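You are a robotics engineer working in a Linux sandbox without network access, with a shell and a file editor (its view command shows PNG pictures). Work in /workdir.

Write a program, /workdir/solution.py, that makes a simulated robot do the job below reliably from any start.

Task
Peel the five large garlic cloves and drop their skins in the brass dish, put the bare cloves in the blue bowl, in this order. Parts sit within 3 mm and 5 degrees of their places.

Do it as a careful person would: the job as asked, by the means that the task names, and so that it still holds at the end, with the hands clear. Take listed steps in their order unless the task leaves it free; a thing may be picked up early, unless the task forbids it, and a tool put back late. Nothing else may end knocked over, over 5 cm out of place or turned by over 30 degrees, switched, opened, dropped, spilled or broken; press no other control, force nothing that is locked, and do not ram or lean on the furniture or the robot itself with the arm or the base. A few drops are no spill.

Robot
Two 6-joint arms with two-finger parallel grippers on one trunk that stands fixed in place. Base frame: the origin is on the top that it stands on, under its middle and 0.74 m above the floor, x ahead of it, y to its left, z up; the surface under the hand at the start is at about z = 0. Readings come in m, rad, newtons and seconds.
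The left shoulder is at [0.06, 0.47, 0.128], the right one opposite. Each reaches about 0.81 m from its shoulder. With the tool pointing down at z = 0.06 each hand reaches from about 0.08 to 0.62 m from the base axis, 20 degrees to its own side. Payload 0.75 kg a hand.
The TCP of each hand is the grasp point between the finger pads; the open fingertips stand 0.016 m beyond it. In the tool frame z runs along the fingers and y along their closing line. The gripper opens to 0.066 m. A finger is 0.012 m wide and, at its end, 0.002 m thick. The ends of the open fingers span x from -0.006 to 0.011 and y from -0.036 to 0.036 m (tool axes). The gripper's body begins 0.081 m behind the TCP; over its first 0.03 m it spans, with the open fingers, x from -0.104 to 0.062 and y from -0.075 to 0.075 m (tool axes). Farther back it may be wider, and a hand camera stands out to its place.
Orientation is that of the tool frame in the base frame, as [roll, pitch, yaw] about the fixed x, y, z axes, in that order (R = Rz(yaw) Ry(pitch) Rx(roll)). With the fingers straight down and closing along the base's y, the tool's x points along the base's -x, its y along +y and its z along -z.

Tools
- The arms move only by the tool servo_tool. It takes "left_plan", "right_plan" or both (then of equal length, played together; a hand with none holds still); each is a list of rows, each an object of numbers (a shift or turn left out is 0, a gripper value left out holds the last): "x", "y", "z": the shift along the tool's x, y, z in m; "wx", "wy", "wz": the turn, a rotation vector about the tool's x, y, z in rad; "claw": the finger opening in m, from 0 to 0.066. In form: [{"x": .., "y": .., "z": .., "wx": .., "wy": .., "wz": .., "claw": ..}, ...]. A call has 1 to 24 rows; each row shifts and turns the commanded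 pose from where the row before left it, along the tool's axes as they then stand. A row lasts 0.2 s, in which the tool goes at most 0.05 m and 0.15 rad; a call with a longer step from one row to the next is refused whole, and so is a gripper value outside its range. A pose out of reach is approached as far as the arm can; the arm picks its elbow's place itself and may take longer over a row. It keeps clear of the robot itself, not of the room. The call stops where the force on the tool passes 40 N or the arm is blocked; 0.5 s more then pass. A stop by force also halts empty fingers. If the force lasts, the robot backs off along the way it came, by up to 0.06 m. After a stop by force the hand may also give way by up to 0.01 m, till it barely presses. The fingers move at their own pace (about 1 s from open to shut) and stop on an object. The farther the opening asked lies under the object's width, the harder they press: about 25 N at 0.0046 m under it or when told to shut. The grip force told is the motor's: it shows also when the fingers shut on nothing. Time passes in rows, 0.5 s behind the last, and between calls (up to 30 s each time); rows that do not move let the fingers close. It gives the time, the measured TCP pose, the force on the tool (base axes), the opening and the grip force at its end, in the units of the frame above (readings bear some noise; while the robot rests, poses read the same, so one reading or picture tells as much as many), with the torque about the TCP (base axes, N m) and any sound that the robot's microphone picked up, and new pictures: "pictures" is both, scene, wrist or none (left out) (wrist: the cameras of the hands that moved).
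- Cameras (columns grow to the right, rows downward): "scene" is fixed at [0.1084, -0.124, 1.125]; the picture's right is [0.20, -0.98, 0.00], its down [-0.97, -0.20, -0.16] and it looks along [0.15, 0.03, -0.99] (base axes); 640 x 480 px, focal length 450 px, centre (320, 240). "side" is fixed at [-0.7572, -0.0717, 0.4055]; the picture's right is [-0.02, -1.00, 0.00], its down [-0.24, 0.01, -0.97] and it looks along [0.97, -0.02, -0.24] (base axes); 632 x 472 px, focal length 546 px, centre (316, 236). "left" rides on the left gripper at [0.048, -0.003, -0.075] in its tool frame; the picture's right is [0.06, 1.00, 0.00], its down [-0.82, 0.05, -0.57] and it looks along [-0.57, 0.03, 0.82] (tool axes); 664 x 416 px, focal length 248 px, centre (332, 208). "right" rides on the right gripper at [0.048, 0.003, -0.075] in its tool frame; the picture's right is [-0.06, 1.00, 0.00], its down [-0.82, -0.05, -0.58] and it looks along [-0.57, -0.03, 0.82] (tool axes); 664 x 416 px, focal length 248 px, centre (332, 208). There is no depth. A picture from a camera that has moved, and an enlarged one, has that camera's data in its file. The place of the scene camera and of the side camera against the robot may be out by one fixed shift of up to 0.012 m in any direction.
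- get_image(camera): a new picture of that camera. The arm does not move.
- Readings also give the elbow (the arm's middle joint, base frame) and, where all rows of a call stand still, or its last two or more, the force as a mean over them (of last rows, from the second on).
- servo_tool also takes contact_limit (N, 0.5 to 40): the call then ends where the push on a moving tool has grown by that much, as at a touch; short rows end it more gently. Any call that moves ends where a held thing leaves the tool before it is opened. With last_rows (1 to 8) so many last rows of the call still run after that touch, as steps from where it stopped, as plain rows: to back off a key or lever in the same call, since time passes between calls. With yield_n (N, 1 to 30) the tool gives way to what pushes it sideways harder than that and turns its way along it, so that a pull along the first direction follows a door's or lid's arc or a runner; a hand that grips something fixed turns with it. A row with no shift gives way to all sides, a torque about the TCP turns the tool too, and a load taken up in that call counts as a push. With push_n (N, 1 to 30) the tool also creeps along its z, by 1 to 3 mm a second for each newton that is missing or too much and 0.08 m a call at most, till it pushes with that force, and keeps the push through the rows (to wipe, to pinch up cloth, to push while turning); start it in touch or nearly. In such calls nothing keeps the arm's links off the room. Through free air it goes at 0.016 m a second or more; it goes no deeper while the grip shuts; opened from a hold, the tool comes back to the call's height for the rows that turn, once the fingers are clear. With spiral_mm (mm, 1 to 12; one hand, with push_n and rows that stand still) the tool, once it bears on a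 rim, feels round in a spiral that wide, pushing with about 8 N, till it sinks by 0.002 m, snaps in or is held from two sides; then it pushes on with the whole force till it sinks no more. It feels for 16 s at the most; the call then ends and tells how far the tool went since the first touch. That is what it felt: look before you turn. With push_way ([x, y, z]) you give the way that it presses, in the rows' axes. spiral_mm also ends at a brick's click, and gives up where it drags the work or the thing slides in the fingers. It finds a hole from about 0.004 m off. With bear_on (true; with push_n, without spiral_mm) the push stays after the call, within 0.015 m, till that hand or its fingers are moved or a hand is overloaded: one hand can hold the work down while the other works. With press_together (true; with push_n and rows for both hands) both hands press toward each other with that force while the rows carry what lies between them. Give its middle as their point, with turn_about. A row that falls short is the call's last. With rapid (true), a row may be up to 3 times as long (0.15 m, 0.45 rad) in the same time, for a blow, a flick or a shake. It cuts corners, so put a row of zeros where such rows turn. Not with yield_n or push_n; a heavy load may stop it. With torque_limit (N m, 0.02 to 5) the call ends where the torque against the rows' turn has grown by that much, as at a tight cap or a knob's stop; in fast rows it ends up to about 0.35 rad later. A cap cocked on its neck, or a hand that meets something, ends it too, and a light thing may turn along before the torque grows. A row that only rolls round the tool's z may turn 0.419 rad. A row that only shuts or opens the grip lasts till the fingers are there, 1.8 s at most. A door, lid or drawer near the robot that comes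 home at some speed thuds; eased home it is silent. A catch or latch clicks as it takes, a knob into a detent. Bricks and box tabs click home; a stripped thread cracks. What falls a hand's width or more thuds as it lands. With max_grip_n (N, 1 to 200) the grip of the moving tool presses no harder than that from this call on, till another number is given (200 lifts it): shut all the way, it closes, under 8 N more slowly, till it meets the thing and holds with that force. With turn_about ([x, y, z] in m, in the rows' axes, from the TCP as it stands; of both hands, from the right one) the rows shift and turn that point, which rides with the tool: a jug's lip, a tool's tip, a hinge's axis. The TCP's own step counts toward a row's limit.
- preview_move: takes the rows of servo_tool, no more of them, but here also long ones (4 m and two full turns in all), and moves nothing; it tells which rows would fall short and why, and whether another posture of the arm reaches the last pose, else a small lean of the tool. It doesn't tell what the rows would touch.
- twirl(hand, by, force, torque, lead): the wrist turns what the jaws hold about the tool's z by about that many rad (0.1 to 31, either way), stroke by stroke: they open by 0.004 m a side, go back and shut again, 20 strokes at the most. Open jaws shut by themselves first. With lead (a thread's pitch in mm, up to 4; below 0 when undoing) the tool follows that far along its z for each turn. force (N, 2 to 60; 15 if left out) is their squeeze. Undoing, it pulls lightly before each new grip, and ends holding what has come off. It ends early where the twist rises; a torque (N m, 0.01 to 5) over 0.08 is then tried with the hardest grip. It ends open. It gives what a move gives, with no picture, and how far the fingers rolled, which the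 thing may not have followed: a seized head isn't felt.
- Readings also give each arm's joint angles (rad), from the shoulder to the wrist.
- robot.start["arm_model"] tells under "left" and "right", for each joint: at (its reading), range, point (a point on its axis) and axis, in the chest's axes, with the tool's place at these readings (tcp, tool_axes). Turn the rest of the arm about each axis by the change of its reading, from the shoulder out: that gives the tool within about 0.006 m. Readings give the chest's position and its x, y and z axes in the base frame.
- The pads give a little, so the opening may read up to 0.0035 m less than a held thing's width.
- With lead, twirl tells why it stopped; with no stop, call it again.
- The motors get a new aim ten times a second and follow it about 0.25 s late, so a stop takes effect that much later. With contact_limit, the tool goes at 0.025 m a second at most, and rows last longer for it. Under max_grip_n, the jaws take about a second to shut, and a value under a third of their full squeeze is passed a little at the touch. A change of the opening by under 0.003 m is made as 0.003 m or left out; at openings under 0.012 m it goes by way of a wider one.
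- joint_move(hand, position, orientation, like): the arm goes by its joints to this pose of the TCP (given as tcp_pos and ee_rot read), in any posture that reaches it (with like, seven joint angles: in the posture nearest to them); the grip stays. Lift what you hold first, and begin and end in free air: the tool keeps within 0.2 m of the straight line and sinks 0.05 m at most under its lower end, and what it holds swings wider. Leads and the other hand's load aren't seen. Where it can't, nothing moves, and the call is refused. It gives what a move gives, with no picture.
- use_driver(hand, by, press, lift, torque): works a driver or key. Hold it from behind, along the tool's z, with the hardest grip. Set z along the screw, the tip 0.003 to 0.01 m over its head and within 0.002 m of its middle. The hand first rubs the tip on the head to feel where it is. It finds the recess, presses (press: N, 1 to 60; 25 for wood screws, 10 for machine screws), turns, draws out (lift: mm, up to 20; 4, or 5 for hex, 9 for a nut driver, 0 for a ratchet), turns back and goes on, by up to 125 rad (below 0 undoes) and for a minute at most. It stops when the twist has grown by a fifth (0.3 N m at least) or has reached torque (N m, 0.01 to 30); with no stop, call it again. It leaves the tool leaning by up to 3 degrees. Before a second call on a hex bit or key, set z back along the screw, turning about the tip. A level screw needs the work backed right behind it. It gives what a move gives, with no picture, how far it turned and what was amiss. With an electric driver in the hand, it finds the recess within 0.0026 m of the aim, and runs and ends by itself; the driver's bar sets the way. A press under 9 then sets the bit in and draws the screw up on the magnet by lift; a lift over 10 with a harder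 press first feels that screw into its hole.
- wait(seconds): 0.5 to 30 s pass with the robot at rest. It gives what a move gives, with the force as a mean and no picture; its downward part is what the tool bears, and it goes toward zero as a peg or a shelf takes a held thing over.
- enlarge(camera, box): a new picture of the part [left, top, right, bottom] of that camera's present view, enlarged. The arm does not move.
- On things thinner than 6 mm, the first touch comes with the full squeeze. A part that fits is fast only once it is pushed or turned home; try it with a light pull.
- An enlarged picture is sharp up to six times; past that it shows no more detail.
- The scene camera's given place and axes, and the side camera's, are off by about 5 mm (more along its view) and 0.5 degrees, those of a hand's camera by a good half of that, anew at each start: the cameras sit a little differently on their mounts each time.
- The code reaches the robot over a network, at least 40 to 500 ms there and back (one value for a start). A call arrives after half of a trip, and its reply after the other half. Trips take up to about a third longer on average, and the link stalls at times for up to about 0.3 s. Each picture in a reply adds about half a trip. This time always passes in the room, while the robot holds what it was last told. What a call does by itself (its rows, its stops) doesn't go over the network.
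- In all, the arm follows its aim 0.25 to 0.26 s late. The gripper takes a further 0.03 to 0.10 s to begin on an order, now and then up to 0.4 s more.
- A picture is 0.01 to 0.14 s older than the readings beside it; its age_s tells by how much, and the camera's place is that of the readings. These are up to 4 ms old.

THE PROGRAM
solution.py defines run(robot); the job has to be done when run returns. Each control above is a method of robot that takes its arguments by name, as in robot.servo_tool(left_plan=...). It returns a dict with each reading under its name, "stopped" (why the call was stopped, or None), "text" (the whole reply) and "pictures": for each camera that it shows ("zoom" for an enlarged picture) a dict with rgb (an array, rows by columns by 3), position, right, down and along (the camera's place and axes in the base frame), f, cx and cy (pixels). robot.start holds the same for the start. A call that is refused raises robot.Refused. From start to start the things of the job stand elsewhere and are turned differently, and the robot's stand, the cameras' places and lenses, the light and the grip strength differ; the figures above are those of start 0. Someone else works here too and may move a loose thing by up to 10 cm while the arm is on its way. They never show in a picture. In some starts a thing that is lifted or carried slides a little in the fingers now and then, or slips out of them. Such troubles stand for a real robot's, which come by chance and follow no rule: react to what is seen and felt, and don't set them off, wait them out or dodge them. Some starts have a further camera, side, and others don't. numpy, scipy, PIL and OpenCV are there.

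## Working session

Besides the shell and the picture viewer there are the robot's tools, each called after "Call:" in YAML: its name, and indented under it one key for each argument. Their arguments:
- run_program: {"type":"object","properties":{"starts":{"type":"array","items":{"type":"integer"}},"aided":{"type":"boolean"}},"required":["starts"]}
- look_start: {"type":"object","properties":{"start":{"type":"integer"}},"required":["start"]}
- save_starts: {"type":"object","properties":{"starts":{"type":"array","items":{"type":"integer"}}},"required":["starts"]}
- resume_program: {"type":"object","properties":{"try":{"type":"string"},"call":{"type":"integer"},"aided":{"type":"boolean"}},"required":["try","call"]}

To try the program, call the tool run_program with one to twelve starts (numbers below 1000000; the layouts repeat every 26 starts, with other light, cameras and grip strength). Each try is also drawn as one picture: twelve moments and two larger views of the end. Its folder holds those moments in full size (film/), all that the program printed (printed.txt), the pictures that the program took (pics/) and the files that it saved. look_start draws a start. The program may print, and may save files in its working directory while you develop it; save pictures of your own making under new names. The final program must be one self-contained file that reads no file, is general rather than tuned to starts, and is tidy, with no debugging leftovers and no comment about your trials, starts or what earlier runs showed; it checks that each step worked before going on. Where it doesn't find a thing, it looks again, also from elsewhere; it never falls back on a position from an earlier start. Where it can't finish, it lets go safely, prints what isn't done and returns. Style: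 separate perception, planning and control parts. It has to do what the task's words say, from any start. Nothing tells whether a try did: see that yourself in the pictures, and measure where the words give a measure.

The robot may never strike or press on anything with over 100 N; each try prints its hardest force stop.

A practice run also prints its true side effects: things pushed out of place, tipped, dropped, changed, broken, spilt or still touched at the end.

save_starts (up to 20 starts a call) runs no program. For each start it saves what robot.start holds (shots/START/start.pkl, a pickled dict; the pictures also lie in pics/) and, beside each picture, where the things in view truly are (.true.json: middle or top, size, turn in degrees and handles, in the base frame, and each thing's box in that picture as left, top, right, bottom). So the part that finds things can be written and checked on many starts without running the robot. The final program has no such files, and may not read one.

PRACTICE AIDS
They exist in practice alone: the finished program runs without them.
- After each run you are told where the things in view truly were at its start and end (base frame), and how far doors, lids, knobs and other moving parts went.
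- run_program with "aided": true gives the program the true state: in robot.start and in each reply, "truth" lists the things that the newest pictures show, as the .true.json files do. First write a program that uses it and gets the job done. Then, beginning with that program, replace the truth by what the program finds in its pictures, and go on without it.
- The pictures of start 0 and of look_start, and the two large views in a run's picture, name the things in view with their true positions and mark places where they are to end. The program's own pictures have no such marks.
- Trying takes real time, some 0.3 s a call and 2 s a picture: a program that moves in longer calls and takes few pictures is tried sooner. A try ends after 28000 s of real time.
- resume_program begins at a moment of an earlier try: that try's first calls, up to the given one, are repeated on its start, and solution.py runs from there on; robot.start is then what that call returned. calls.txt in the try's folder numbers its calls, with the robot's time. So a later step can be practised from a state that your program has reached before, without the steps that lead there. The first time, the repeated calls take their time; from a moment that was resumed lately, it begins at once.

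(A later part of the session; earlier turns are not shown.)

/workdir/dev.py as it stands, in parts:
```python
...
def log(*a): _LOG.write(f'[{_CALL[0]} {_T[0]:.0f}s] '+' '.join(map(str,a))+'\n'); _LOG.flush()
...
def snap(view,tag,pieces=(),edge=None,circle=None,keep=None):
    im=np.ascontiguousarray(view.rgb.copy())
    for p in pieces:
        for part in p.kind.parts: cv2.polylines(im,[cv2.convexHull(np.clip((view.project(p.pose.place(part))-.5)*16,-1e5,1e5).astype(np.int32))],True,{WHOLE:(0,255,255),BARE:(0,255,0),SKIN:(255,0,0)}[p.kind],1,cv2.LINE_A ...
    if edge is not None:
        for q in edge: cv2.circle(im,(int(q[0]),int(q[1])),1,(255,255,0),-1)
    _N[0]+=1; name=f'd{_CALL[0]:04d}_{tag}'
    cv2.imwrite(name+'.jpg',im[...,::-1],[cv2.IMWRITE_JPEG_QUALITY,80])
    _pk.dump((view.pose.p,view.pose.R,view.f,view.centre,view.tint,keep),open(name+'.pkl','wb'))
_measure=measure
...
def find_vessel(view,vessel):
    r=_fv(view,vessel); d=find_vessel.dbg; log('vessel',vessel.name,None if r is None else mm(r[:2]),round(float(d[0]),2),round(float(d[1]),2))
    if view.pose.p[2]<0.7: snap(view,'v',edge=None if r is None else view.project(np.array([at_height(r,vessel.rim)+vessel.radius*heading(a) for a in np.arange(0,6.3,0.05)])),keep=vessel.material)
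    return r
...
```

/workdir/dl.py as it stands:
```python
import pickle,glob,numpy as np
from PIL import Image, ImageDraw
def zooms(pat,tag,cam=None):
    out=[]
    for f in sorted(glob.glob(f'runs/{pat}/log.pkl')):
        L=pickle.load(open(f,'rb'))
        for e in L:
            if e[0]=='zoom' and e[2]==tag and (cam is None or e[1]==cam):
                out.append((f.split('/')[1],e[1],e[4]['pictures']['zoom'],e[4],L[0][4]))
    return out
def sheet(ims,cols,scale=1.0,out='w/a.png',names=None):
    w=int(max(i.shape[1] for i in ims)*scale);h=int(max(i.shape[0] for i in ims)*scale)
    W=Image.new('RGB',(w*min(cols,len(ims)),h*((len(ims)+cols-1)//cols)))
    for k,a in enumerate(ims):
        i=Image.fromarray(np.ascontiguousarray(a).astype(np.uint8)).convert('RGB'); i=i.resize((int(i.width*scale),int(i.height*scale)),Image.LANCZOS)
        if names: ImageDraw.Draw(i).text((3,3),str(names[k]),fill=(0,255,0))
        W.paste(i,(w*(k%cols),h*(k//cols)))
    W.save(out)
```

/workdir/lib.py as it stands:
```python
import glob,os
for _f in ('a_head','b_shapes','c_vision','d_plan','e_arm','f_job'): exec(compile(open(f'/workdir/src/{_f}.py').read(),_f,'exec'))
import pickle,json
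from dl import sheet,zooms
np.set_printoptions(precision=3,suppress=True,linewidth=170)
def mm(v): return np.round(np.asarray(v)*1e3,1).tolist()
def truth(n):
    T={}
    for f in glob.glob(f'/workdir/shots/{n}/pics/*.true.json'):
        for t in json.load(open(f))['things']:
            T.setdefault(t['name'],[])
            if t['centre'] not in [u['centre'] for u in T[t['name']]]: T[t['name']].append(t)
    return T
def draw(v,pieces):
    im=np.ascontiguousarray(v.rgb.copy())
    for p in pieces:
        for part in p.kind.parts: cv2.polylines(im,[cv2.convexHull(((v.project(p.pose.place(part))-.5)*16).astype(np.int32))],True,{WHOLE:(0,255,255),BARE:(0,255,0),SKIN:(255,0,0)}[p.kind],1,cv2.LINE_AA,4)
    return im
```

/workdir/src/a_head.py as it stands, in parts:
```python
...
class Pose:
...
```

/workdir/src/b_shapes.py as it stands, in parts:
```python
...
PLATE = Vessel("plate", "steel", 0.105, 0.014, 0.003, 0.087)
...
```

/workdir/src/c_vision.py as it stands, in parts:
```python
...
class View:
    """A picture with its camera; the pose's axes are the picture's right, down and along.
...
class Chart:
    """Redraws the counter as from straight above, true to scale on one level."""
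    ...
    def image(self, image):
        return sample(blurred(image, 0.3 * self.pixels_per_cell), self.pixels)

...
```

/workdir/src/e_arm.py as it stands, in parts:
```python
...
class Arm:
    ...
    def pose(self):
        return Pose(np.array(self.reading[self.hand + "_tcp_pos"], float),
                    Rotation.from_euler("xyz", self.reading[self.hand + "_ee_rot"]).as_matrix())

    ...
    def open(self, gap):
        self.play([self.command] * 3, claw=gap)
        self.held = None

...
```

View /workdir/w/a.png

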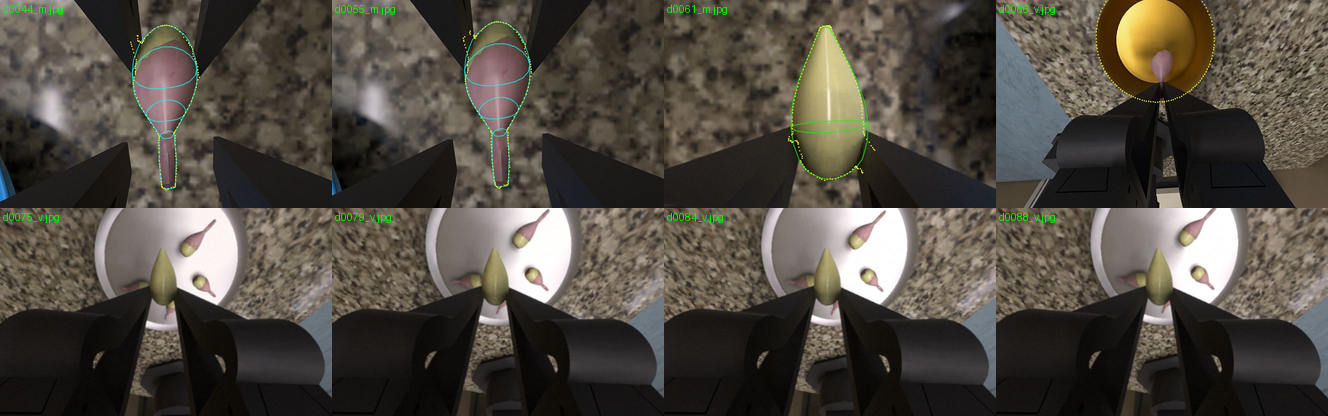

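```bash
cd /workdir && cat >> lib.py <<'E'
from PIL import Image
def load(run,call):
    """View of a logged picture, and what was kept with it."""
    f=sorted(glob.glob(f'/workdir/runs/{run}/d{call:04d}_*.pkl'))[0]; p,R,fo,c,tint,keep=pickle.load(open(f,'rb'))
    g=[x for x in glob.glob(f'/workdir/runs/{run}/pics/{call:03d}_*.png')]
    return View(np.array(Image.open(g[0]).convert('RGB')),Pose(p,R),fo,c,tint),keep
E
cat > lg.sh <<'E'
#!/bin/sh
grep -v "TEXT None \[\"[a-z]* joints allow a turn about the tool's z of: [^\"]*\"\]$" /workdir/runs/$1/log.txt | sed "s/\"[a-z]* joints allow a turn about the tool's z of: [^\"]*\",\? \?//; s/; the commanded pose is now the measured one//g" | cut -c1-${2:-200}
E
chmod +x lg.sh; ./lg.sh 011_start19 | grep -v "pieces\|vessel b\|was not found\|>> put left plate" | sed -n 20,110p; ls runs/011_start19/pics | head -5; ls runs/011_start19/pics | wc -l
```

```text
[45 58s] measure u ok mis 0.1 cov 0.95 moved [0.8, -0.3, -0.3] [1.3, 0.0, 0.0]
[55 68s]   settle r 10 calls, off [-2.7, 1.1, 2.6] [0.0, 0.1, 0.4] lag [1.3, -2.2, -13.2] F [-1.7, -1.8, -3.1]
[56 68s] measure u ok mis 0.1 cov 0.96 moved [-1.2, 0.7, 0.4] [-0.8, 0.1, 0.1]
[57 70s]   grip r 0.0 25.5 at [407.7, -16.6, 181.8] q [0.77, 0.46, 1.19, 0.49, 1.09, 2.18]
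[59 72s] measure u ok mis 0.2 cov 0.96 moved [-0.1, -0.2, -0.2] [-1.5, 1.1, 0.1]
[61 73s] measure u ok mis 0.2 cov 0.97 moved [14.8, -2.4, 35.7] [-0.8, -1.1, 1.1]
[63 76s]   settle r 2 calls, off [-1.1, 0.1, -0.4] [0.0, -0.0, 0.1] lag [-1.8, -2.4, -5.3] F [-7.9, -6.6, -2.8]
[64 76s] measure u ok mis 0.1 cov 0.97 moved [-5.8, 2.9, 1.5] [3.1, -1.7, 1.6]
[74 87s]   settle r 10 calls, off [-0.5, -0.1, 0.1] [0.0, -0.2, 0.1] lag [1.7, 0.4, -16.5] F [5.7, 6.0, -0.4]
[75 87s] measure u ok mis 0.1 cov 0.96 moved [1.7, -0.5, -1.5] [1.7, -0.4, -0.5]
[85 97s]   settle r 10 calls, off [0.2, 0.3, 0.2] [0.1, 0.2, -0.1] lag [1.9, 1.2, -9.6] F [5.7, 6.5, 0.6]
[86 97s] measure u ok mis 0.1 cov 0.95 moved [-0.9, -0.7, -0.5] [-0.4, -0.3, 0.2]
[87 100s]   grip r 0.0029 32.8 at [408.0, -18.4, 172.3] q [0.77, 0.47, 1.21, 0.49, 1.08, 2.19]
[88 102s] TEXT None ['heard: pop']
[92 107s] measure b ok mis 0.2 cov 0.96 moved [-0.0, -0.4, -0.9] [13.1, 2.2, -0.8]
[93 108s] >> put right brass dish
[97 114s]   settle r 1 calls, off [-4.8, -0.1, 2.9] [0.1, -0.3, 7.8] lag [2.5, -2.8, -0.6] F [-0.1, 0.6, 3.7]
[98 115s]   settle r 1 calls, off [-1.0, 0.1, 1.2] [0.1, -0.4, 7.9] lag [2.3, -1.8, 0.5] F [-0.1, 0.5, 2.7]
[106 129s] vessel plate None 0.2 -0.43
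[108 133s] vessel plate [72.0, 256.0] 0.7 -0.87
[110 136s] vessel plate None 0.23 -0.47
[112 140s] vessel plate [72.0, 256.0] 0.7 -0.87
[115 144s] vessel plate None 0.24 -0.45
[117 148s] vessel plate [72.0, 256.0] 0.7 -0.86
[119 151s] vessel plate None 0.24 -0.44
[121 155s] vessel plate [72.0, 256.0] 0.7 -0.87
[124 160s] vessel plate None 0.22 -0.45
[126 163s] vessel plate [72.0, 256.0] 0.7 -0.86
[128 166s] vessel plate None 0.22 -0.46
[130 170s] vessel plate [72.0, 256.0] 0.7 -0.87
[133 175s] vessel plate None 0.22 -0.45
[135 178s] vessel plate [72.0, 256.0] 0.7 -0.86
[137 182s] vessel plate None 0.23 -0.43
[139 185s] vessel plate [72.0, 256.0] 0.7 -0.87
[142 190s] vessel plate None 0.23 -0.46
[144 193s] vessel plate [72.0, 256.0] 0.7 -0.86
[146 196s] vessel plate None 0.22 -0.46
[148 200s] vessel plate [72.0, 256.0] 0.7 -0.87
[151 205s] vessel plate None 0.22 -0.45
[153 208s] vessel plate [72.0, 256.0] 0.71 -0.86
[155 211s] vessel plate None 0.23 -0.43
[157 215s] vessel plate [72.0, 256.0] 0.71 -0.86
[160 220s] vessel plate None 0.22 -0.48
[162 223s] vessel plate [72.0, 256.0] 0.7 -0.87
[164 227s] vessel plate None 0.22 -0.49
[166 230s] vessel plate [72.0, 256.0] 0.7 -0.87
[169 235s] vessel plate None 0.22 -0.49
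[171 238s] vessel plate [72.0, 256.0] 0.7 -0.87
[173 242s] vessel plate None 0.23 -0.48
[175 245s] vessel plate [72.0, 256.0] 0.7 -0.87
[177 250s] TEXT stopped in row 10 (left hand): the held thing left the tool ['heard: thud', 'stopped in row 10 (left hand): the held thing left the tool']
[177 250s] PRINT Trying again: the left hand stopped in row 10 (left hand): the held thing left the tool
[179 254s] PRINT Trying again: the left hand lost what it held
[180 257s] >> survey
[181 257s] vessel plate [70.0, 256.0] 0.65 -0.87
[184 257s] >> pick unpeeled clove[56.0, 208.0, 11.0]
[187 262s] measure u ok mis 0.1 cov 0.95 moved [-1.5, -1.3, 2.5] [1.1, -2.3, -1.5]
[189 266s]   settle l 2 calls, off [-0.8, 0.2, -1.2] [0.0, -0.2, -0.1] lag [-0.9, -2.3, 3.0] F [0.1, 0.2, 3.0]
[190 266s] measure u ok mis 0.1 cov 0.95 moved [-9.1, 4.2, -3.4] [-0.7, 0.4, -0.6]
[192 269s]   settle l 2 calls, off [-0.5, -0.1, -1.1] [-0.1, 0.3, 0.2] lag [1.2, -2.3, 1.0] F [1.2, -1.9, 1.5]
[193 269s] measure u ok mis 0.1 cov 0.95 moved [-3.4, -1.1, 1.4] [5.3, -2.3, 0.1]
[195 272s]   settle l 2 calls, off [-0.2, -0.4, -0.2] [-0.0, -0.3, -0.1] lag [-0.3, -2.0, 2.3] F [-0.2, 0.8, 2.6]
[196 272s] measure u ok mis 0.1 cov 0.95 moved [-0.1, -0.3, -0.2] [4.1, 0.6, -0.4]
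[197 275s]   grip l 0.0164 10.1 at [75.6, 228.2, 20.6] q [1.5, -0.1, 2.46, 0.0, 0.78, 2.51]
[198 277s] >> peel
[202 282s] measure u ok mis 0.2 cov 0.97 moved [-0.7, -0.4, -0.1] [-2.2, 2.6, 0.6]
[205 287s] measure u ok mis 0.2 cov 0.96 moved [12.8, -3.8, 35.0] [5.5, 1.4, 0.2]
[207 290s]   settle r 2 calls, off [-0.7, -1.0, -1.4] [0.3, 0.2, -0.0] lag [-3.8, -0.1, -6.4] F [-1.7, -1.7, -0.3]
[208 290s] measure u ok mis 0.1 cov 0.97 moved [-2.2, 2.9, 3.5] [4.7, -2.9, 1.5]
[214 297s]   settle r 6 calls, off [-0.1, -0.3, -0.0] [-0.0, -0.1, 0.7] lag [-4.9, -0.4, -6.6] F [-1.2, -0.8, 1.1]
[215 297s] measure u ok mis 0.1 cov 0.96 moved [-0.9, -0.8, -1.0] [2.7, -1.6, 0.4]
[216 299s]   grip r 0.0 25.4 at [409.9, -22.7, 175.4] q [0.75, 0.46, 1.21, 0.51, 1.09, 2.13]
[218 301s] measure u ok mis 0.2 cov 0.96 moved [-0.0, -0.1, -0.2] [-1.2, 0.1, -0.0]
[220 302s] measure u ok mis 0.2 cov 0.96 moved [15.2, -3.6, 37.6] [4.7, 0.6, -0.6]
[222 305s]   settle r 2 calls, off [-0.1, -0.4, 0.3] [0.1, 0.2, -0.1] lag [-6.9, -1.3, -3.6] F [-8.3, -6.9, -3.1]
[223 305s] measure u ok mis 0.1 cov 0.97 moved [-5.2, 2.8, 2.0] [6.0, -2.2, 2.0]
[230 313s]   settle r 7 calls, off [2.8, 1.2, -3.6] [-0.4, 0.5, -0.0] lag [-3.2, -2.0, -20.1] F [0.5, 0.9, -3.9]
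[231 313s] measure u ok mis 0.1 cov 0.95 moved [0.2, -1.0, -2.8] [-2.3, -0.7, -0.2]
[241 323s]   settle r 10 calls, off [-0.3, 0.6, 0.0] [-0.1, -0.2, -0.1] lag [-1.7, -1.0, -9.5] F [1.0, 0.6, -1.1]
[242 323s] measure u ok mis 0.1 cov 0.95 moved [0.2, 0.0, -0.2] [-1.9, 0.6, -0.2]
[243 326s]   grip r 0.0 25.6 at [406.9, -23.9, 173.6] q [0.76, 0.45, 1.24, 0.51, 1.08, 2.14]
[245 327s] measure u ok mis 0.2 cov 0.96 moved [-0.0, -0.0, 0.1] [-0.2, 1.5, -0.7]
[247 329s] measure u ok mis 0.2 cov 0.96 moved [15.8, -5.6, 35.5] [4.8, 0.2, -1.3]
[249 332s]   settle r 2 calls, off [-1.5, 0.3, 0.0] [-0.0, 0.2, -0.1] lag [-6.3, -0.7, -4.4] F [-7.9, -6.7, -2.3]
[250 332s] measure u ok mis 0.1 cov 0.97 moved [-5.1, 3.8, 3.8] [0.4, -1.6, 1.8]
[260 343s]   settle r 10 calls, off [-0.2, 0.0, -0.3] [0.1, -0.1, 0.3] lag [-3.7, 0.3, -18.6] F [4.1, 3.8, -1.2]
[261 343s] measure u ok mis 0.1 cov 0.96 moved [0.1, -1.0, -3.1] [1.4, -0.6, -0.3]
[263 345s]   settle r 2 calls, off [-0.3, 0.2, -0.0] [0.0, -0.1, -0.3] lag [-3.6, 2.0, -15.9] F [9.3, 8.9, 0.7]
[264 345s] measure u ok mis 0.1 cov 0.96 moved [0.6, -0.4, 0.3] [-1.0, -0.3, 0.1]
[265 348s]   grip r 0.002 32.9 at [408.6, -25.7, 172.5] q [0.76, 0.44, 1.26, 0.5, 1.04, 2.18]
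[266 350s] TEXT None ['heard: pop']
000_left.json
000_left.png
000_right.json
000_right.png
000_scene.json
658
```

```bash
cd /workdir && ./lg.sh 011_start19 | grep "PRINT\|heard\|grip\|>> pick" | grep -v "not found" | cut -c1-130; python - <<'E'
from lib import *
fs=sorted(glob.glob('runs/011_start19/d*_v.jpg'))
ims=[];names=[]
for f in fs:
    c=int(f.split('/')[-1][1:5]); v,k=load('011_start19',c)
    if k=='steel': ims.append(v.rgb[60:220,270:394]); names.append(c)
sheet(ims[:66],11,1.0,names=names)
E
```

```text
[8 5s] >> pick unpeeled clove[105.0, 291.0, 11.0]
[19 24s]   grip l 0.0165 9.3 at [102.8, 293.1, 20.9] q [1.33, -0.3, 2.65, 0.0, 0.79, -1.51]
[57 70s]   grip r 0.0 25.5 at [407.7, -16.6, 181.8] q [0.77, 0.46, 1.19, 0.49, 1.09, 2.18]
[87 100s]   grip r 0.0029 32.8 at [408.0, -18.4, 172.3] q [0.77, 0.47, 1.21, 0.49, 1.08, 2.19]
[88 102s] TEXT None ['heard: pop']
[177 250s] TEXT stopped in row 10 (left hand): the held thing left the tool ['heard: thud', 'stopped in row 10 (left hand): the he
[177 250s] PRINT Trying again: the left hand stopped in row 10 (left hand): the held thing left the tool
[179 254s] PRINT Trying again: the left hand lost what it held
[184 257s] >> pick unpeeled clove[56.0, 208.0, 11.0]
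[197 275s]   grip l 0.0164 10.1 at [75.6, 228.2, 20.6] q [1.5, -0.1, 2.46, 0.0, 0.78, 2.51]
[216 299s]   grip r 0.0 25.4 at [409.9, -22.7, 175.4] q [0.75, 0.46, 1.21, 0.51, 1.09, 2.13]
[243 326s]   grip r 0.0 25.6 at [406.9, -23.9, 173.6] q [0.76, 0.45, 1.24, 0.51, 1.08, 2.14]
[265 348s]   grip r 0.002 32.9 at [408.6, -25.7, 172.5] q [0.76, 0.44, 1.26, 0.5, 1.04, 2.18]
[266 350s] TEXT None ['heard: pop']
[305 414s] TEXT stopped in row 7 (left hand): the held thing left the tool ['heard: thud', 'stopped in row 7 (left hand): the held
[305 414s] PRINT Trying again: the left hand stopped in row 7 (left hand): the held thing left the tool
[307 417s] PRINT Trying again: the left hand lost what it held
[315 419s] >> pick unpeeled clove[47.0, 305.0, 11.0]
[328 442s]   grip l 0.0168 9.5 at [61.9, 294.2, 21.8] q [1.56, -0.32, 2.67, 0.0, 0.79, -0.12]
[357 479s]   grip r 0.0 25.5 at [406.6, -17.8, 171.3] q [0.78, 0.45, 1.24, 0.49, 1.04, 2.19]
[383 504s]   grip r 0.0023 33.1 at [404.7, -20.9, 169.4] q [0.78, 0.44, 1.27, 0.48, 1.02, 2.2]
[384 507s] TEXT None ['heard: pop']
[441 592s] TEXT stopped in row 6 (left hand): the held thing left the tool ['heard: thud', 'stopped in row 6 (left hand): the held
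[441 592s] PRINT Trying again: the left hand stopped in row 6 (left hand): the held thing left the tool
[443 595s] PRINT Trying again: the left hand lost what it held
[470 626s] >> pick unpeeled clove[15.0, 253.0, 11.0]
[488 649s]   grip l 0.0165 9.2 at [46.7, 251.1, 21.4] q [1.63, -0.17, 2.53, 0.0, 0.78, 1.14]
[510 678s]   grip r 0.0 26.0 at [409.9, -22.3, 177.3] q [0.75, 0.47, 1.19, 0.51, 1.11, 2.14]
[521 690s]   grip r 0.0 25.7 at [408.2, -22.6, 178.6] q [0.76, 0.44, 1.23, 0.49, 1.06, 2.19]
[540 709s]   grip r 0.0 25.7 at [406.5, -23.4, 177.5] q [0.77, 0.43, 1.26, 0.48, 1.03, 2.23]
[541 711s] PRINT Trying again: the skin did not come off
[582 776s] TEXT stopped in row 4 (left hand): the held thing left the tool ['heard: thud', 'stopped in row 4 (left hand): the held
[582 776s] PRINT Trying again: the left hand stopped in row 4 (left hand): the held thing left the tool
[584 779s] PRINT Trying again: the left hand lost what it held
[611 809s] >> pick unpeeled clove[55.0, 258.0, 11.0]
[623 830s]   grip l 0.0172 9.7 at [54.6, 257.3, 21.0] q [1.6, -0.19, 2.55, 0.0, 0.78, -1.23]
[643 859s]   grip r 0.0 26.1 at [413.3, -30.3, 178.7] q [0.74, 0.45, 1.21, 0.51, 1.11, 2.12]
[658 874s]   grip r 0.0031 32.8 at [410.5, -17.1, 168.0] q [0.76, 0.49, 1.19, 0.51, 1.1, 2.13]
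[659 877s] TEXT None ['heard: pop']
[745 1008s] TEXT stopped in row 7 (left hand): the held thing left the tool ['heard: thud', 'stopped in row 7 (left hand): the hel
[745 1008s] PRINT Trying again: the left hand stopped in row 7 (left hand): the held thing left the tool
[747 1011s] PRINT Trying again: the left hand lost what it held
[774 1042s] >> pick unpeeled clove[106.0, 231.0, 11.0]
[797 1087s]   grip l 0.02 9.8 at [112.2, 250.4, 22.8] q [1.34, -0.16, 2.51, 0.0, 0.78, 3.0]
[820 1116s]   grip r 0.0 24.9 at [417.6, -16.5, 169.8] q [0.72, 0.59, 1.02, 0.57, 1.27, 1.93]
[840 1136s]   grip r 0.0 25.8 at [401.7, -27.6, 167.5] q [0.78, 0.39, 1.35, 0.46, 0.96, 2.27]
[859 1156s]   grip r 0.0 25.7 at [400.5, -26.9, 168.4] q [0.78, 0.39, 1.35, 0.47, 0.96, 2.27]
[860 1158s] PRINT Trying again: the skin did not come off
[907 1243s] TEXT stopped in row 11 (left hand): the held thing left the tool ['heard: thud', 'stopped in row 11 (left hand): the h
[907 1243s] PRINT Trying again: the left hand stopped in row 11 (left hand): the held thing left the tool
[909 1246s] PRINT Trying again: the left hand lost what it held
[935 1274s] >> pick unpeeled clove[400.0, 390.0, 8.0]
[946 1287s]   grip l 0.0171 9.4 at [387.2, 401.0, 19.5] q [0.21, 0.16, 2.12, 0.0, 0.86, 3.0]
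[958 1303s]   grip r 0.0 26.6 at [413.1, -34.6, 180.3] q [0.73, 0.44, 1.23, 0.52, 1.1, 2.11]
[971 1316s]   grip r 0.0021 33.5 at [410.4, -23.0, 169.9] q [0.75, 0.48, 1.2, 0.51, 1.1, 2.12]
[972 1319s] TEXT None ['heard: pop']
[1058 1460s] TEXT stopped in row 24 (left hand): the held thing left the tool ['heard: thud', 'stopped in row 24 (left hand): the 
[1060 1465s] PRINT Not done: 3 of 5 skins are seen in the brass dish.
[1060 1465s] PRINT Not done: 0 of 5 bare cloves are seen in the blue bowl.Traceback (most recent call last):
  File "<stdin>", line 5, in <module>
  File "/workdir/lib.py", line 24, in load
    return View(np.array(Image.open(g[0]).convert('RGB')),Pose(p,R),fo,c,tint),keep
                                    ~^^^
IndexError: list index out of range
```

View /workdir/w/a.png

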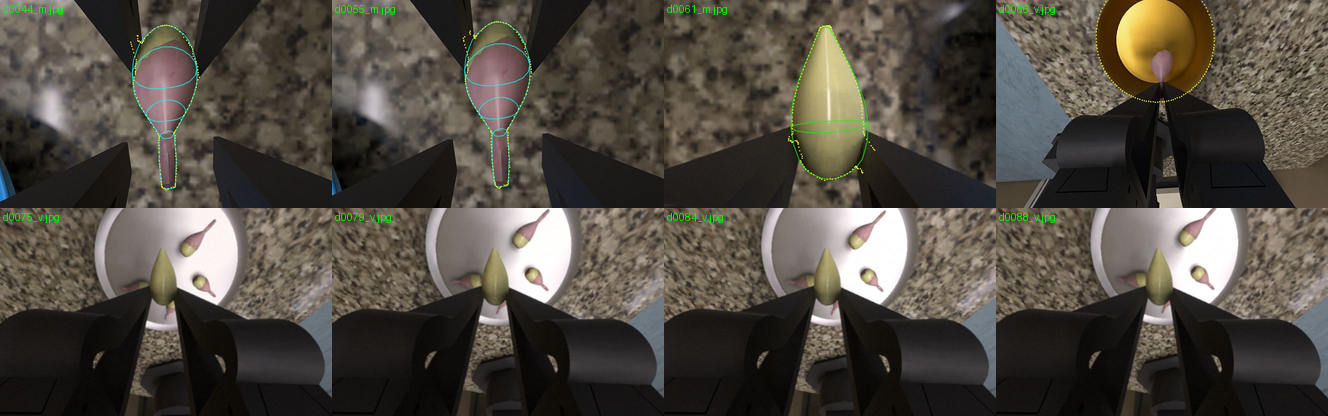

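```bash
cd /workdir && ls runs/011_start19/pics/*.png | sed 's/.*\///' | sed -n '1,40p' | tr '\n' ' '; echo; ls runs/011_start19/pics/*.png | tail -3;  ls runs/011_start19/d*.jpg | sed 's/.*\///' | head -30 | tr '\n' ' '; du -sh runs/011_start19; df -h /workdir | tail -1
```

```text
000_left.png 000_right.png 000_scene.png 000_side.png 001_zoom.png 002_zoom.png 006_scene.png 007_zoom.png 008_zoom.png 009_zoom.png 013_zoom.png 014_zoom.png 016_zoom.png 019_zoom.png 021_zoom.png 030_zoom.png 034_zoom.png 042_zoom.png 046_zoom.png 054_zoom.png 067_zoom.png 070_zoom.png 073_zoom.png 076_zoom.png 089_zoom.png 1000_zoom.png 1002_zoom.png 1005_zoom.png 1011_zoom.png 1017_zoom.png 1021_right.png 102_zoom.png 1034_left.png 1038_scene.png 1042_left.png 1046_scene.png 1051_left.png 1055_scene.png 1059_left.png 1063_scene.png 
runs/011_start19/pics/995_zoom.png
runs/011_start19/pics/996_zoom.png
runs/011_start19/pics/997_zoom.png
d0006_p.jpg d0007_p.jpg d0008_p.jpg d0011_p.jpg d0012_m.jpg d0014_m.jpg d0016_m.jpg d0018_m.jpg d0025_m.jpg d0028_m.jpg d0035_m.jpg d0038_m.jpg d0045_m.jpg d0056_m.jpg d0059_m.jpg d0061_m.jpg d0064_m.jpg d0075_m.jpg d0086_m.jpg d0092_m.jpg d0095_v.jpg d0106_v.jpg d0110_v.jpg d0115_v.jpg d0119_v.jpg d0124_v.jpg d0128_v.jpg d0133_v.jpg d0137_v.jpg d0142_v.jpg 153M	runs/011_start19
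/dev/vda        252G  2.4G   79G   3% /
```

```bash
cd /workdir && python - <<'E'
s=open('dev.py').read()
s=s.replace("_pk.dump((view.pose.p,view.pose.R,view.f,view.centre,view.tint,keep)","_pk.dump((view.pose.p,view.pose.R,view.f,view.centre,view.tint,keep,cv2.imencode('.png',view.rgb)[1])")
open('dev.py','w').write(s)
s=open('lib.py').read()
s=s[:s.index('def load')]+'''def load(run,call):
    f=sorted(glob.glob(f'/workdir/runs/{run}/d{call:04d}_*.pkl'))[0]; p,R,fo,c,tint,keep,*png=pickle.load(open(f,'rb'))
    if png: rgb=cv2.imdecode(png[0],1)
    else:
        ref=cv2.imread(f[:-4]+'.jpg')[::4,::4].astype(float); best=None
        for g in glob.glob(f'/workdir/runs/{run}/pics/*_[lr]*.png'):
            im=cv2.imread(g); e=np.abs(im[::4,::4]-ref).mean()
            if best is None or e<best[0]: best=(e,im)
        rgb=best[1][...,::-1]
    return View(np.ascontiguousarray(rgb),Pose(p,R),fo,c,tint),keep
'''
open('lib.py','w').write(s)
E
python - <<'E'
from lib import *
fs=sorted(glob.glob('runs/011_start19/d*_v.jpg'))
ims=[];names=[]
for f in fs:
    if pickle.load(open(f[:-4]+'.pkl','rb'))[5]=='steel': ims.append(cv2.imread(f)[60:220,270:394,::-1]); names.append(f[-10:-6])
sheet(ims[:66],11,1.0,names=names)
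ims=[]
for run,c in (('011_start2',75),('011_start19',106),('011_start19',110)):
    v,k=load(run,c); find_vessel(v,PLATE); ch=Chart(v,0.014,0.002); ims+=[ch.image(v.rgb),np.dstack([find_vessel.dbg[2]*127+128]*3)]
sheet(ims,2,1.0,out='w/b.png')
E
```

```text
(no output)
```

View /workdir/w/a.png

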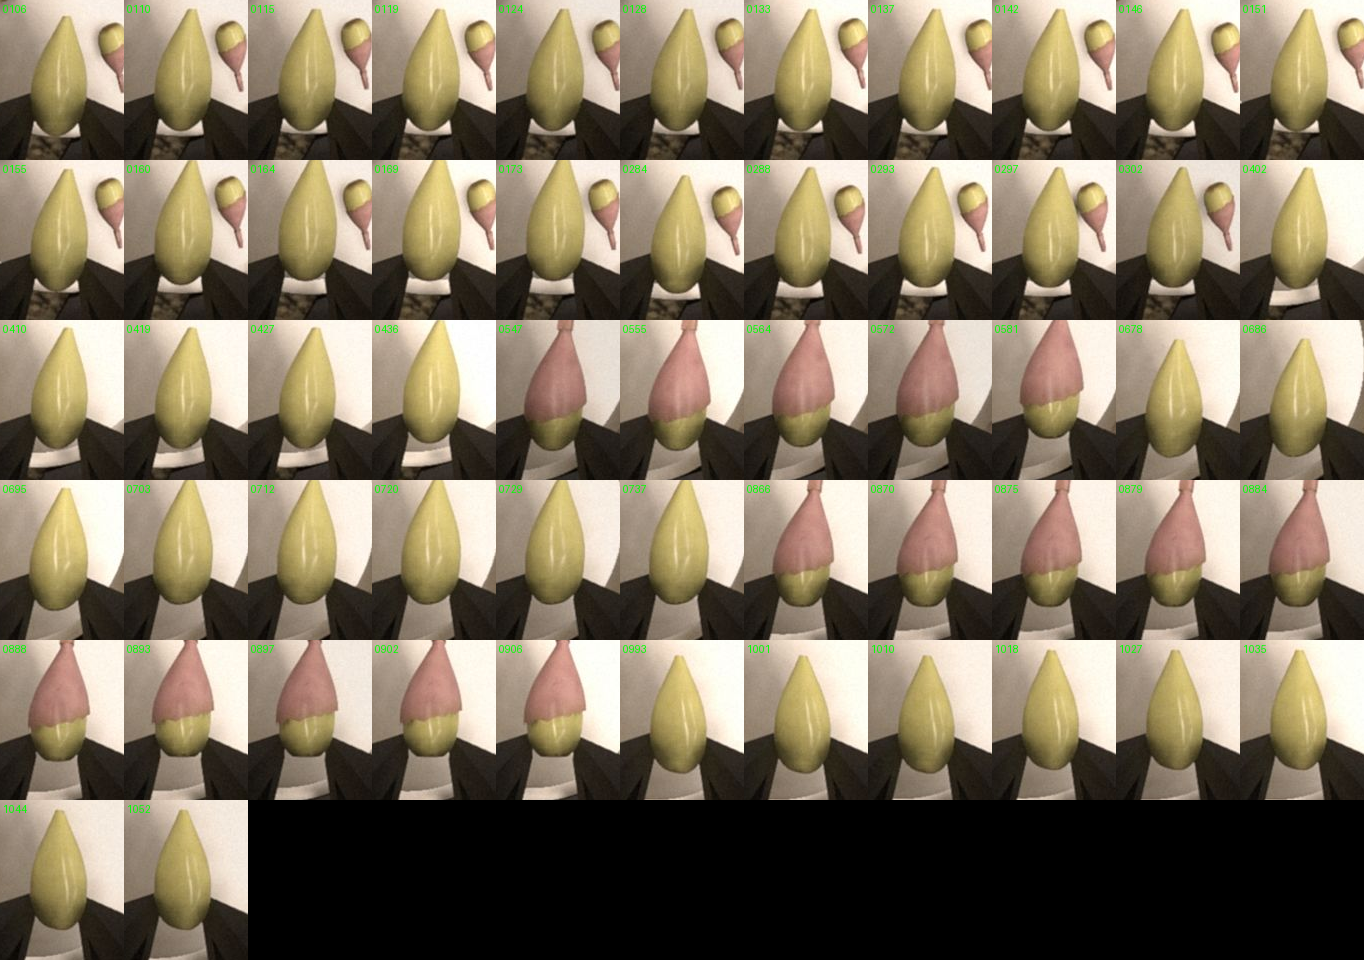

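View /workdir/w/b.png

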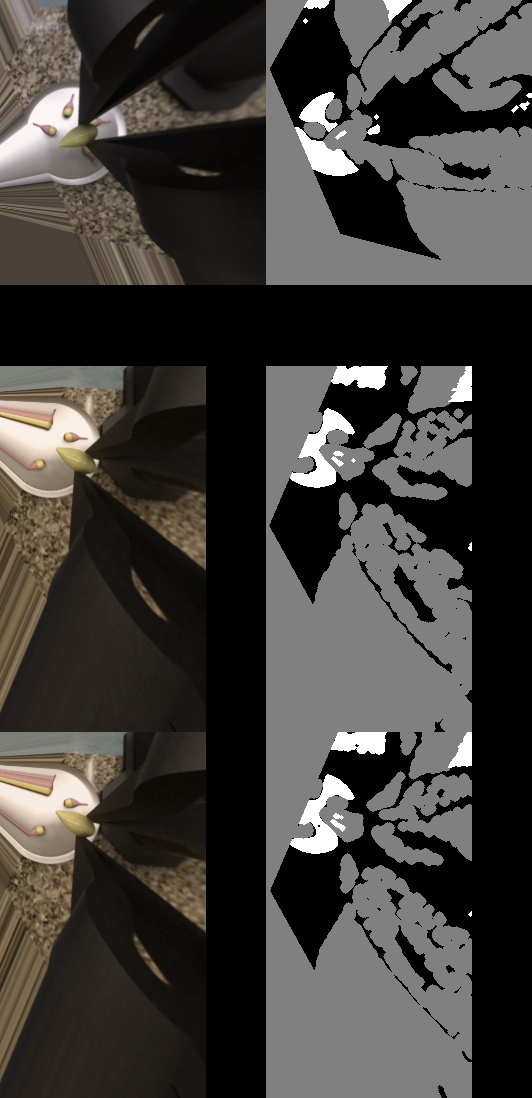

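```bash
cd /workdir && grep -v truth runs/011_start2/trace.txt | sed -n '17,46p' | cut -c1-140; grep -v truth runs/011_start19/trace.txt | awk '$1>=24 && $1<=57' | cut -c1-140
```

```text
30 26.6 right rows 1 [402.2, -29.1, 161.2] F [4.7, 4.7, 2.8] gap 0.0248 0.1 q [0.76, 0.42, 0.0, 1.32, 0.5, 1.02, 2.16]
31 27.3 right rows 1 [401.0, -29.8, 161.3] F [2.8, 3.8, -1.1] gap 0.0248 0.0 q [0.76, 0.42, 0.0, 1.32, 0.51, 1.02, 2.16]
32 28.1 right rows 1 [401.7, -31.0, 161.3] F [1.4, 2.1, -4.2] gap 0.0248 0.1 q [0.76, 0.42, 0.0, 1.32, 0.51, 1.03, 2.15]
34 29.4 right rows 2 [399.9, -22.1, 164.9] F [-5.2, -5.2, -2.4] gap 0.0248 0.1 q [0.78, 0.42, 0.0, 1.31, 0.51, 1.0, 2.14]
35 30.3 right rows 2 [402.4, -18.2, 160.8] F [1.4, 0.3, 2.9] gap 0.0248 0.0 q [0.78, 0.43, 0.0, 1.32, 0.51, 0.97, 2.14]
36 31.1 right rows 1 [400.5, -18.8, 150.8] F [-2.8, -2.0, 0.8] gap 0.0248 0.1 q [0.78, 0.45, 0.0, 1.32, 0.51, 0.98, 2.15]
37 31.9 right rows 1 [400.3, -18.9, 150.7] F [-1.7, -1.8, 0.6] gap 0.0248 0.0 q [0.78, 0.45, 0.0, 1.32, 0.51, 0.98, 2.15]
38 32.6 right rows 1 [398.1, -20.3, 149.8] F [-7.5, -6.2, -1.3] gap 0.0248 0.1 q [0.78, 0.45, 0.0, 1.32, 0.51, 1.0, 2.14]
39 33.4 right rows 1 [399.3, -20.3, 150.1] F [-6.4, -6.6, -0.6] gap 0.0248 0.0 q [0.78, 0.45, 0.0, 1.31, 0.51, 1.0, 2.15]
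40 34.1 right rows 1 [401.2, -19.2, 152.0] F [-6.2, -6.3, -1.1] gap 0.0248 0.0 q [0.78, 0.45, 0.0, 1.31, 0.51, 0.99, 2.15]
41 34.9 right rows 1 [401.7, -18.4, 152.4] F [-0.9, -0.8, 0.5] gap 0.0248 0.0 q [0.78, 0.45, 0.0, 1.31, 0.51, 0.98, 2.15]
42 35.6 right rows 1 [401.7, -18.7, 151.4] F [5.1, 4.8, 2.2] gap 0.0248 0.0 q [0.78, 0.45, 0.0, 1.31, 0.51, 0.98, 2.15]
43 36.5 right rows 1 [400.6, -20.4, 147.3] F [4.2, 4.4, -0.6] gap 0.0248 0.0 q [0.78, 0.45, 0.0, 1.32, 0.51, 0.98, 2.14]
45 37.4 right rows 1 [399.4, -21.0, 146.9] F [2.6, 2.8, -2.0] gap 0.0248 0.1 q [0.78, 0.45, 0.0, 1.32, 0.51, 0.98, 2.15]
46 38.4 right rows 1 [400.2, -21.4, 147.2] F [0.6, -0.2, -4.6] gap 0.0248 0.1 q [0.78, 0.45, 0.0, 1.32, 0.51, 0.98, 2.15]
47 39.1 right rows 1 [400.6, -19.6, 149.6] F [4.0, 3.1, -1.7] gap 0.0248 0.0 q [0.78, 0.45, 0.0, 1.32, 0.52, 0.98, 2.15]
48 39.9 right rows 1 [399.8, -19.5, 153.2] F [6.3, 5.3, -1.6] gap 0.0248 0.1 q [0.78, 0.44, 0.0, 1.32, 0.52, 0.98, 2.15]
49 40.6 right rows 1 [400.4, -19.2, 153.8] F [9.3, 7.5, 0.4] gap 0.0248 0.0 q [0.78, 0.44, 0.0, 1.32, 0.52, 0.98, 2.15]
50 41.4 right rows 1 [399.4, -19.8, 153.3] F [7.0, 8.2, -0.5] gap 0.0248 0.1 q [0.78, 0.44, 0.0, 1.32, 0.51, 0.98, 2.14]
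51 42.1 right rows 1 [399.3, -20.1, 152.8] F [6.8, 7.0, 0.9] gap 0.0248 0.1 q [0.78, 0.44, 0.0, 1.32, 0.51, 0.98, 2.15]
52 42.9 right rows 1 [398.5, -20.7, 150.7] F [6.9, 6.9, 1.5] gap 0.0248 0.1 q [0.78, 0.44, 0.0, 1.33, 0.51, 0.98, 2.15]
53 43.7 right rows 1 [398.4, -20.7, 150.7] F [3.5, 2.9, -0.5] gap 0.0248 0.0 q [0.78, 0.44, 0.0, 1.33, 0.51, 0.98, 2.15]
54 44.4 right rows 1 [398.7, -20.8, 150.8] F [-3.9, -4.3, -2.7] gap 0.0248 0.0 q [0.78, 0.44, 0.0, 1.33, 0.51, 0.98, 2.15]
56 46.2 right rows 3 [400.5, -19.2, 151.7] F [-0.9, 0.3, 0.5] gap 0.0023 28.6 q [0.78, 0.44, 0.0, 1.33, 0.51, 0.97, 2.15]
57 48.7 right rows 10 [401.7, -34.2, 153.4] F [8.4, 8.1, -0.4] gap 0.0023 28.0 q [0.76, 0.41, 0.0, 1.37, 0.52, 0.97, 2.12]
58 50.3 right rows 5 [401.9, -65.0, 166.5] F [8.5, 8.1, 1.2] gap 0.0023 28.3 q [0.71, 0.33, 0.0, 1.45, 0.54, 1.0, 2.07]
59 51.4 left rows 3 [398.0, 32.8, 118.1] F [-4.9, 4.4, -0.9] gap 0.0169 10.8 q [0.76, 0.44, 0.0, 1.43, 0.55, 0.91, 2.07]
60 52.6 right rows 3 [401.7, -65.2, 166.5] F [8.0, 7.7, 0.1] gap 0.0023 28.0 q [0.71, 0.33, 0.0, 1.45, 0.54, 1.0, 2.07]
62 53.9 right rows 3 [401.7, -65.2, 166.5] F [7.9, 7.6, -0.8] gap 0.0023 27.4 q [0.71, 0.33, 0.0, 1.45, 0.54, 1.0, 2.07]
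63 55.8 right rows 6 [358.6, -277.0, 113.5] F [7.2, 4.7, -1.6] gap 0.0023 28.3 q [0.58, 0.06, 0.0, 1.89, -0.0, 1.2, 2.46]
24 37.4 left rows 7 [398.9, 35.8, 119.2] F [-5.5, 5.6, 0.2] gap 0.0164 10.6 q [0.76, 0.44, 0.0, 1.43, 0.55, 0.91, 2.07]
26 40.4 right rows 9 [392.3, -141.4, 193.5] F [-6.6, -3.6, -0.6] gap 0.0245 0.1 q [0.58, 0.14, 0.0, 1.63, 0.54, 1.08, 2.0]
27 41.8 right rows 3 [393.9, -49.3, 176.1] F [-6.2, -6.6, -2.1] gap 0.0245 0.0 q [0.75, 0.34, 0.0, 1.4, 0.48, 1.02, 2.18]
29 43.7 right rows 3 [413.3, -28.5, 189.5] F [-8.1, -8.4, -2.6] gap 0.0245 0.0 q [0.75, 0.43, 0.0, 1.21, 0.48, 1.09, 2.2]
30 44.7 right rows 1 [411.8, -26.3, 190.8] F [3.9, 2.6, 2.9] gap 0.0245 0.1 q [0.75, 0.44, 0.0, 1.2, 0.49, 1.1, 2.19]
31 45.7 right rows 1 [410.7, -28.4, 185.5] F [5.4, 5.4, 2.6] gap 0.0245 0.0 q [0.75, 0.44, 0.0, 1.22, 0.49, 1.1, 2.19]
32 46.7 right rows 1 [410.4, -28.4, 185.3] F [4.9, 5.4, 0.8] gap 0.0245 0.0 q [0.75, 0.44, 0.0, 1.22, 0.49, 1.1, 2.19]
33 47.7 right rows 1 [410.9, -29.1, 185.2] F [8.1, 7.1, -0.9] gap 0.0245 0.0 q [0.75, 0.44, 0.0, 1.22, 0.48, 1.1, 2.2]
34 48.7 right rows 1 [410.4, -28.5, 189.0] F [10.4, 9.7, 1.7] gap 0.0245 0.0 q [0.75, 0.43, 0.0, 1.22, 0.49, 1.09, 2.19]
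36 50.3 right rows 2 [407.3, -21.1, 190.8] F [-6.9, -7.6, -2.1] gap 0.0245 0.0 q [0.77, 0.44, 0.0, 1.21, 0.49, 1.08, 2.19]
37 51.5 right rows 2 [408.9, -15.7, 178.8] F [-8.1, -8.8, -2.1] gap 0.0245 0.2 q [0.77, 0.47, 0.0, 1.19, 0.49, 1.08, 2.18]
39 53.0 right rows 1 [408.8, -15.0, 178.8] F [-0.8, -0.9, 1.5] gap 0.0245 0.0 q [0.77, 0.47, 0.0, 1.19, 0.5, 1.08, 2.18]
40 54.0 right rows 1 [408.0, -15.8, 176.3] F [3.3, 3.4, 1.8] gap 0.0245 0.0 q [0.77, 0.47, 0.0, 1.2, 0.5, 1.08, 2.18]
41 54.9 right rows 1 [408.7, -17.3, 173.7] F [4.9, 2.9, 3.1] gap 0.0245 0.0 q [0.77, 0.47, 0.0, 1.2, 0.49, 1.08, 2.18]
42 55.9 right rows 1 [407.6, -16.9, 173.1] F [6.0, 5.6, 1.9] gap 0.0245 0.1 q [0.77, 0.47, 0.0, 1.21, 0.49, 1.08, 2.18]
43 56.9 right rows 1 [407.6, -17.4, 172.5] F [-0.2, 0.1, -2.9] gap 0.0245 0.0 q [0.77, 0.47, 0.0, 1.21, 0.49, 1.08, 2.18]
44 57.8 right rows 1 [408.2, -17.0, 173.1] F [3.4, 2.0, -1.5] gap 0.0245 0.0 q [0.77, 0.47, 0.0, 1.21, 0.49, 1.08, 2.18]
46 59.2 right rows 1 [409.0, -16.7, 177.9] F [-1.6, -1.6, -4.6] gap 0.0245 0.1 q [0.77, 0.47, 0.0, 1.19, 0.49, 1.09, 2.18]
47 60.2 right rows 1 [410.0, -16.7, 178.1] F [8.6, 9.6, 1.5] gap 0.0245 0.1 q [0.77, 0.47, 0.0, 1.19, 0.49, 1.08, 2.18]
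48 61.2 right rows 1 [410.2, -16.7, 176.8] F [9.3, 9.6, 1.6] gap 0.0245 0.1 q [0.77, 0.47, 0.0, 1.2, 0.49, 1.08, 2.18]
49 62.2 right rows 1 [407.6, -17.2, 175.6] F [10.6, 9.5, 0.6] gap 0.0245 0.0 q [0.77, 0.47, 0.0, 1.21, 0.5, 1.08, 2.18]
50 63.1 right rows 1 [408.7, -18.1, 175.5] F [3.9, 3.6, -2.7] gap 0.0245 0.1 q [0.77, 0.46, 0.0, 1.21, 0.5, 1.08, 2.18]
51 64.1 right rows 1 [409.2, -18.5, 175.4] F [1.0, 0.3, -4.4] gap 0.0245 0.0 q [0.76, 0.46, 0.0, 1.21, 0.5, 1.08, 2.18]
52 65.1 right rows 1 [410.1, -18.4, 176.6] F [-0.5, -0.2, -4.5] gap 0.0245 0.1 q [0.76, 0.46, 0.0, 1.2, 0.49, 1.08, 2.18]
53 66.1 right rows 1 [409.8, -18.0, 176.8] F [1.2, 0.3, -3.3] gap 0.0245 0.1 q [0.77, 0.46, 0.0, 1.2, 0.49, 1.08, 2.18]
54 67.1 right rows 1 [409.6, -17.5, 179.4] F [-1.4, -1.3, -3.4] gap 0.0245 0.1 q [0.77, 0.46, 0.0, 1.2, 0.49, 1.08, 2.18]
55 68.0 right rows 1 [407.9, -16.6, 180.4] F [-1.7, -1.8, -3.1] gap 0.0245 0.1 q [0.77, 0.46, 0.0, 1.19, 0.49, 1.09, 2.18]
57 70.1 right rows 3 [407.7, -16.6, 181.8] F [-3.1, -3.5, -2.6] gap 0.0 25.5 q [0.77, 0.46, 0.0, 1.19, 0.49, 1.09, 2.18]
```

```bash
cd /workdir && ./lg.sh 011_start19 260 | grep -A22 "survey" | grep "pieces\|search" | grep -v "pieces \[\]" | tail -22; cd runs/011_start19; ls d*_p.jpg | tr '\n' ' ' | cut -c1-1500
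```

```text
[759 1014s] pieces [('u', [105, 232], -68, 0.88), ('b', [132, 215], -128, 0.9), ('b', [131, 385], 53, 0.98), ('b', [309, 262], -142, 1.0), ('b', [268, 223], 15, 1.0)]
[760 1014s] pieces [('b', [310, 263], -142, 1.0), ('b', [268, 223], 15, 1.0)]
[760 1014s] >> search_views
[762 1022s] pieces [('b', [331, 293], -135, 1.0), ('b', [289, 251], 7, 0.95)]
[764 1025s] pieces [('s', [127, -73], -158, 0.95), ('b', [166, 240], 38, 0.63), ('b', [165, 405], 68, 1.0)]
[766 1028s] pieces [('b', [264, 264], -165, 0.94)]
[771 1036s] pieces [('u', [93, -100], -98, 0.94), ('b', [72, -125], 68, 1.0), ('u', [71, -72], -158, 0.87), ('u', [99, -148], -142, 0.8), ('b', [65, -110], -128, 0.81)]
[911 1246s] pieces [('b', [132, 383], 53, 0.97), ('b', [135, 216], -128, 0.94)]
[912 1246s] pieces [('b', [134, 215], -128, 0.93)]
[913 1246s] pieces [('s', [107, -125], -150, 0.81), ('s', [126, -150], -90, 0.76), ('s', [127, -107], -173, 0.65)]
[914 1246s] pieces [('s', [107, -126], -158, 0.67)]
[915 1246s] pieces [('s', [105, -124], -150, 0.64), ('s', [125, -152], -90, 0.63)]
[916 1246s] pieces [('s', [104, -123], -142, 0.69), ('b', [130, 385], 45, 0.97), ('b', [133, 216], -128, 0.87), ('b', [310, 263], -142, 1.0), ('b', [268, 223], 15, 1.0)]
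[917 1246s] pieces [('b', [132, 385], 53, 0.97), ('b', [133, 216], -128, 0.89), ('b', [310, 263], -142, 1.0), ('b', [268, 223], 15, 1.0)]
[919 1246s] pieces [('s', [106, -124], -150, 0.71), ('s', [126, -152], -90, 0.69)]
[920 1246s] pieces [('b', [131, 385], 53, 0.98), ('b', [132, 215], -128, 0.88), ('b', [310, 263], -142, 1.0), ('b', [268, 223], 15, 1.0)]
[921 1246s] pieces [('b', [310, 262], -142, 1.0), ('b', [267, 223], 15, 1.0), ('u', [400, 390], -15, 0.88)]
[921 1246s] >> search_views
[923 1255s] pieces [('b', [330, 294], -135, 1.0), ('b', [282, 252], 172, 0.96)]
[925 1258s] pieces [('u', [128, -73], -158, 0.73), ('b', [165, 406], 53, 1.0), ('b', [285, 240], 98, 0.76)]
[927 1261s] pieces [('b', [267, 266], 15, 0.97), ('u', [402, 415], -15, 0.92)]
[932 1269s] pieces [('u', [94, -100], -90, 0.93), ('b', [71, -121], 75, 1.0), ('u', [71, -73], -158, 0.84), ('u', [101, -143], -165, 0.73)]
d0006_p.jpg d0007_p.jpg d0008_p.jpg d0011_p.jpg d0182_p.jpg d0183_p.jpg d0184_p.jpg d0186_p.jpg d0310_p.jpg d0311_p.jpg d0312_p.jpg d0313_p.jpg d0314_p.jpg d0315_p.jpg d0318_p.jpg d0446_p.jpg d0447_p.jpg d0448_p.jpg d0449_p.jpg d0450_p.jpg d0451_p.jpg d0452_p.jpg d0453_p.jpg d0454_p.jpg d0455_p.jpg d0456_p.jpg d0458_p.jpg d0460_p.jpg d0462_p.jpg d0465_p.jpg d0467_p.jpg d0469_p.jpg d0473_p.jpg d0587_p.jpg d0588_p.jpg d0589_p.jpg d0590_p.jpg d0591_p.jpg d0592_p.jpg d0593_p.jpg d0594_p.jpg d0595_p.jpg d0596_p.jpg d0597_p.jpg d0599_p.jpg d0601_p.jpg d0603_p.jpg d0606_p.jpg d0608_p.jpg d0610_p.jpg d0614_p.jpg d0750_p.jpg d0751_p.jpg d0752_p.jpg d0753_p.jpg d0754_p.jpg d0755_p.jpg d0756_p.jpg d0757_p.jpg d0758_p.jpg d0759_p.jpg d0760_p.jpg d0762_p.jpg d0764_p.jpg d0766_p.jpg d0769_p.jpg d0771_p.jpg d0773_p.jpg d0778_p.jpg d0781_p.jpg d0911_p.jpg d0912_p.jpg d0913_p.jpg d0914_p.jpg d0915_p.jpg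 d0916_p.jpg d0917_p.jpg d0918_p.jpg d0919_p.jpg d0920_p.jpg d0921_p.jpg d0923_p.jpg d0925_p.jpg d0927_p.jpg d0930_p.jpg d0932_p.jpg d0934_p.jpg d0937_p.jpg 
```

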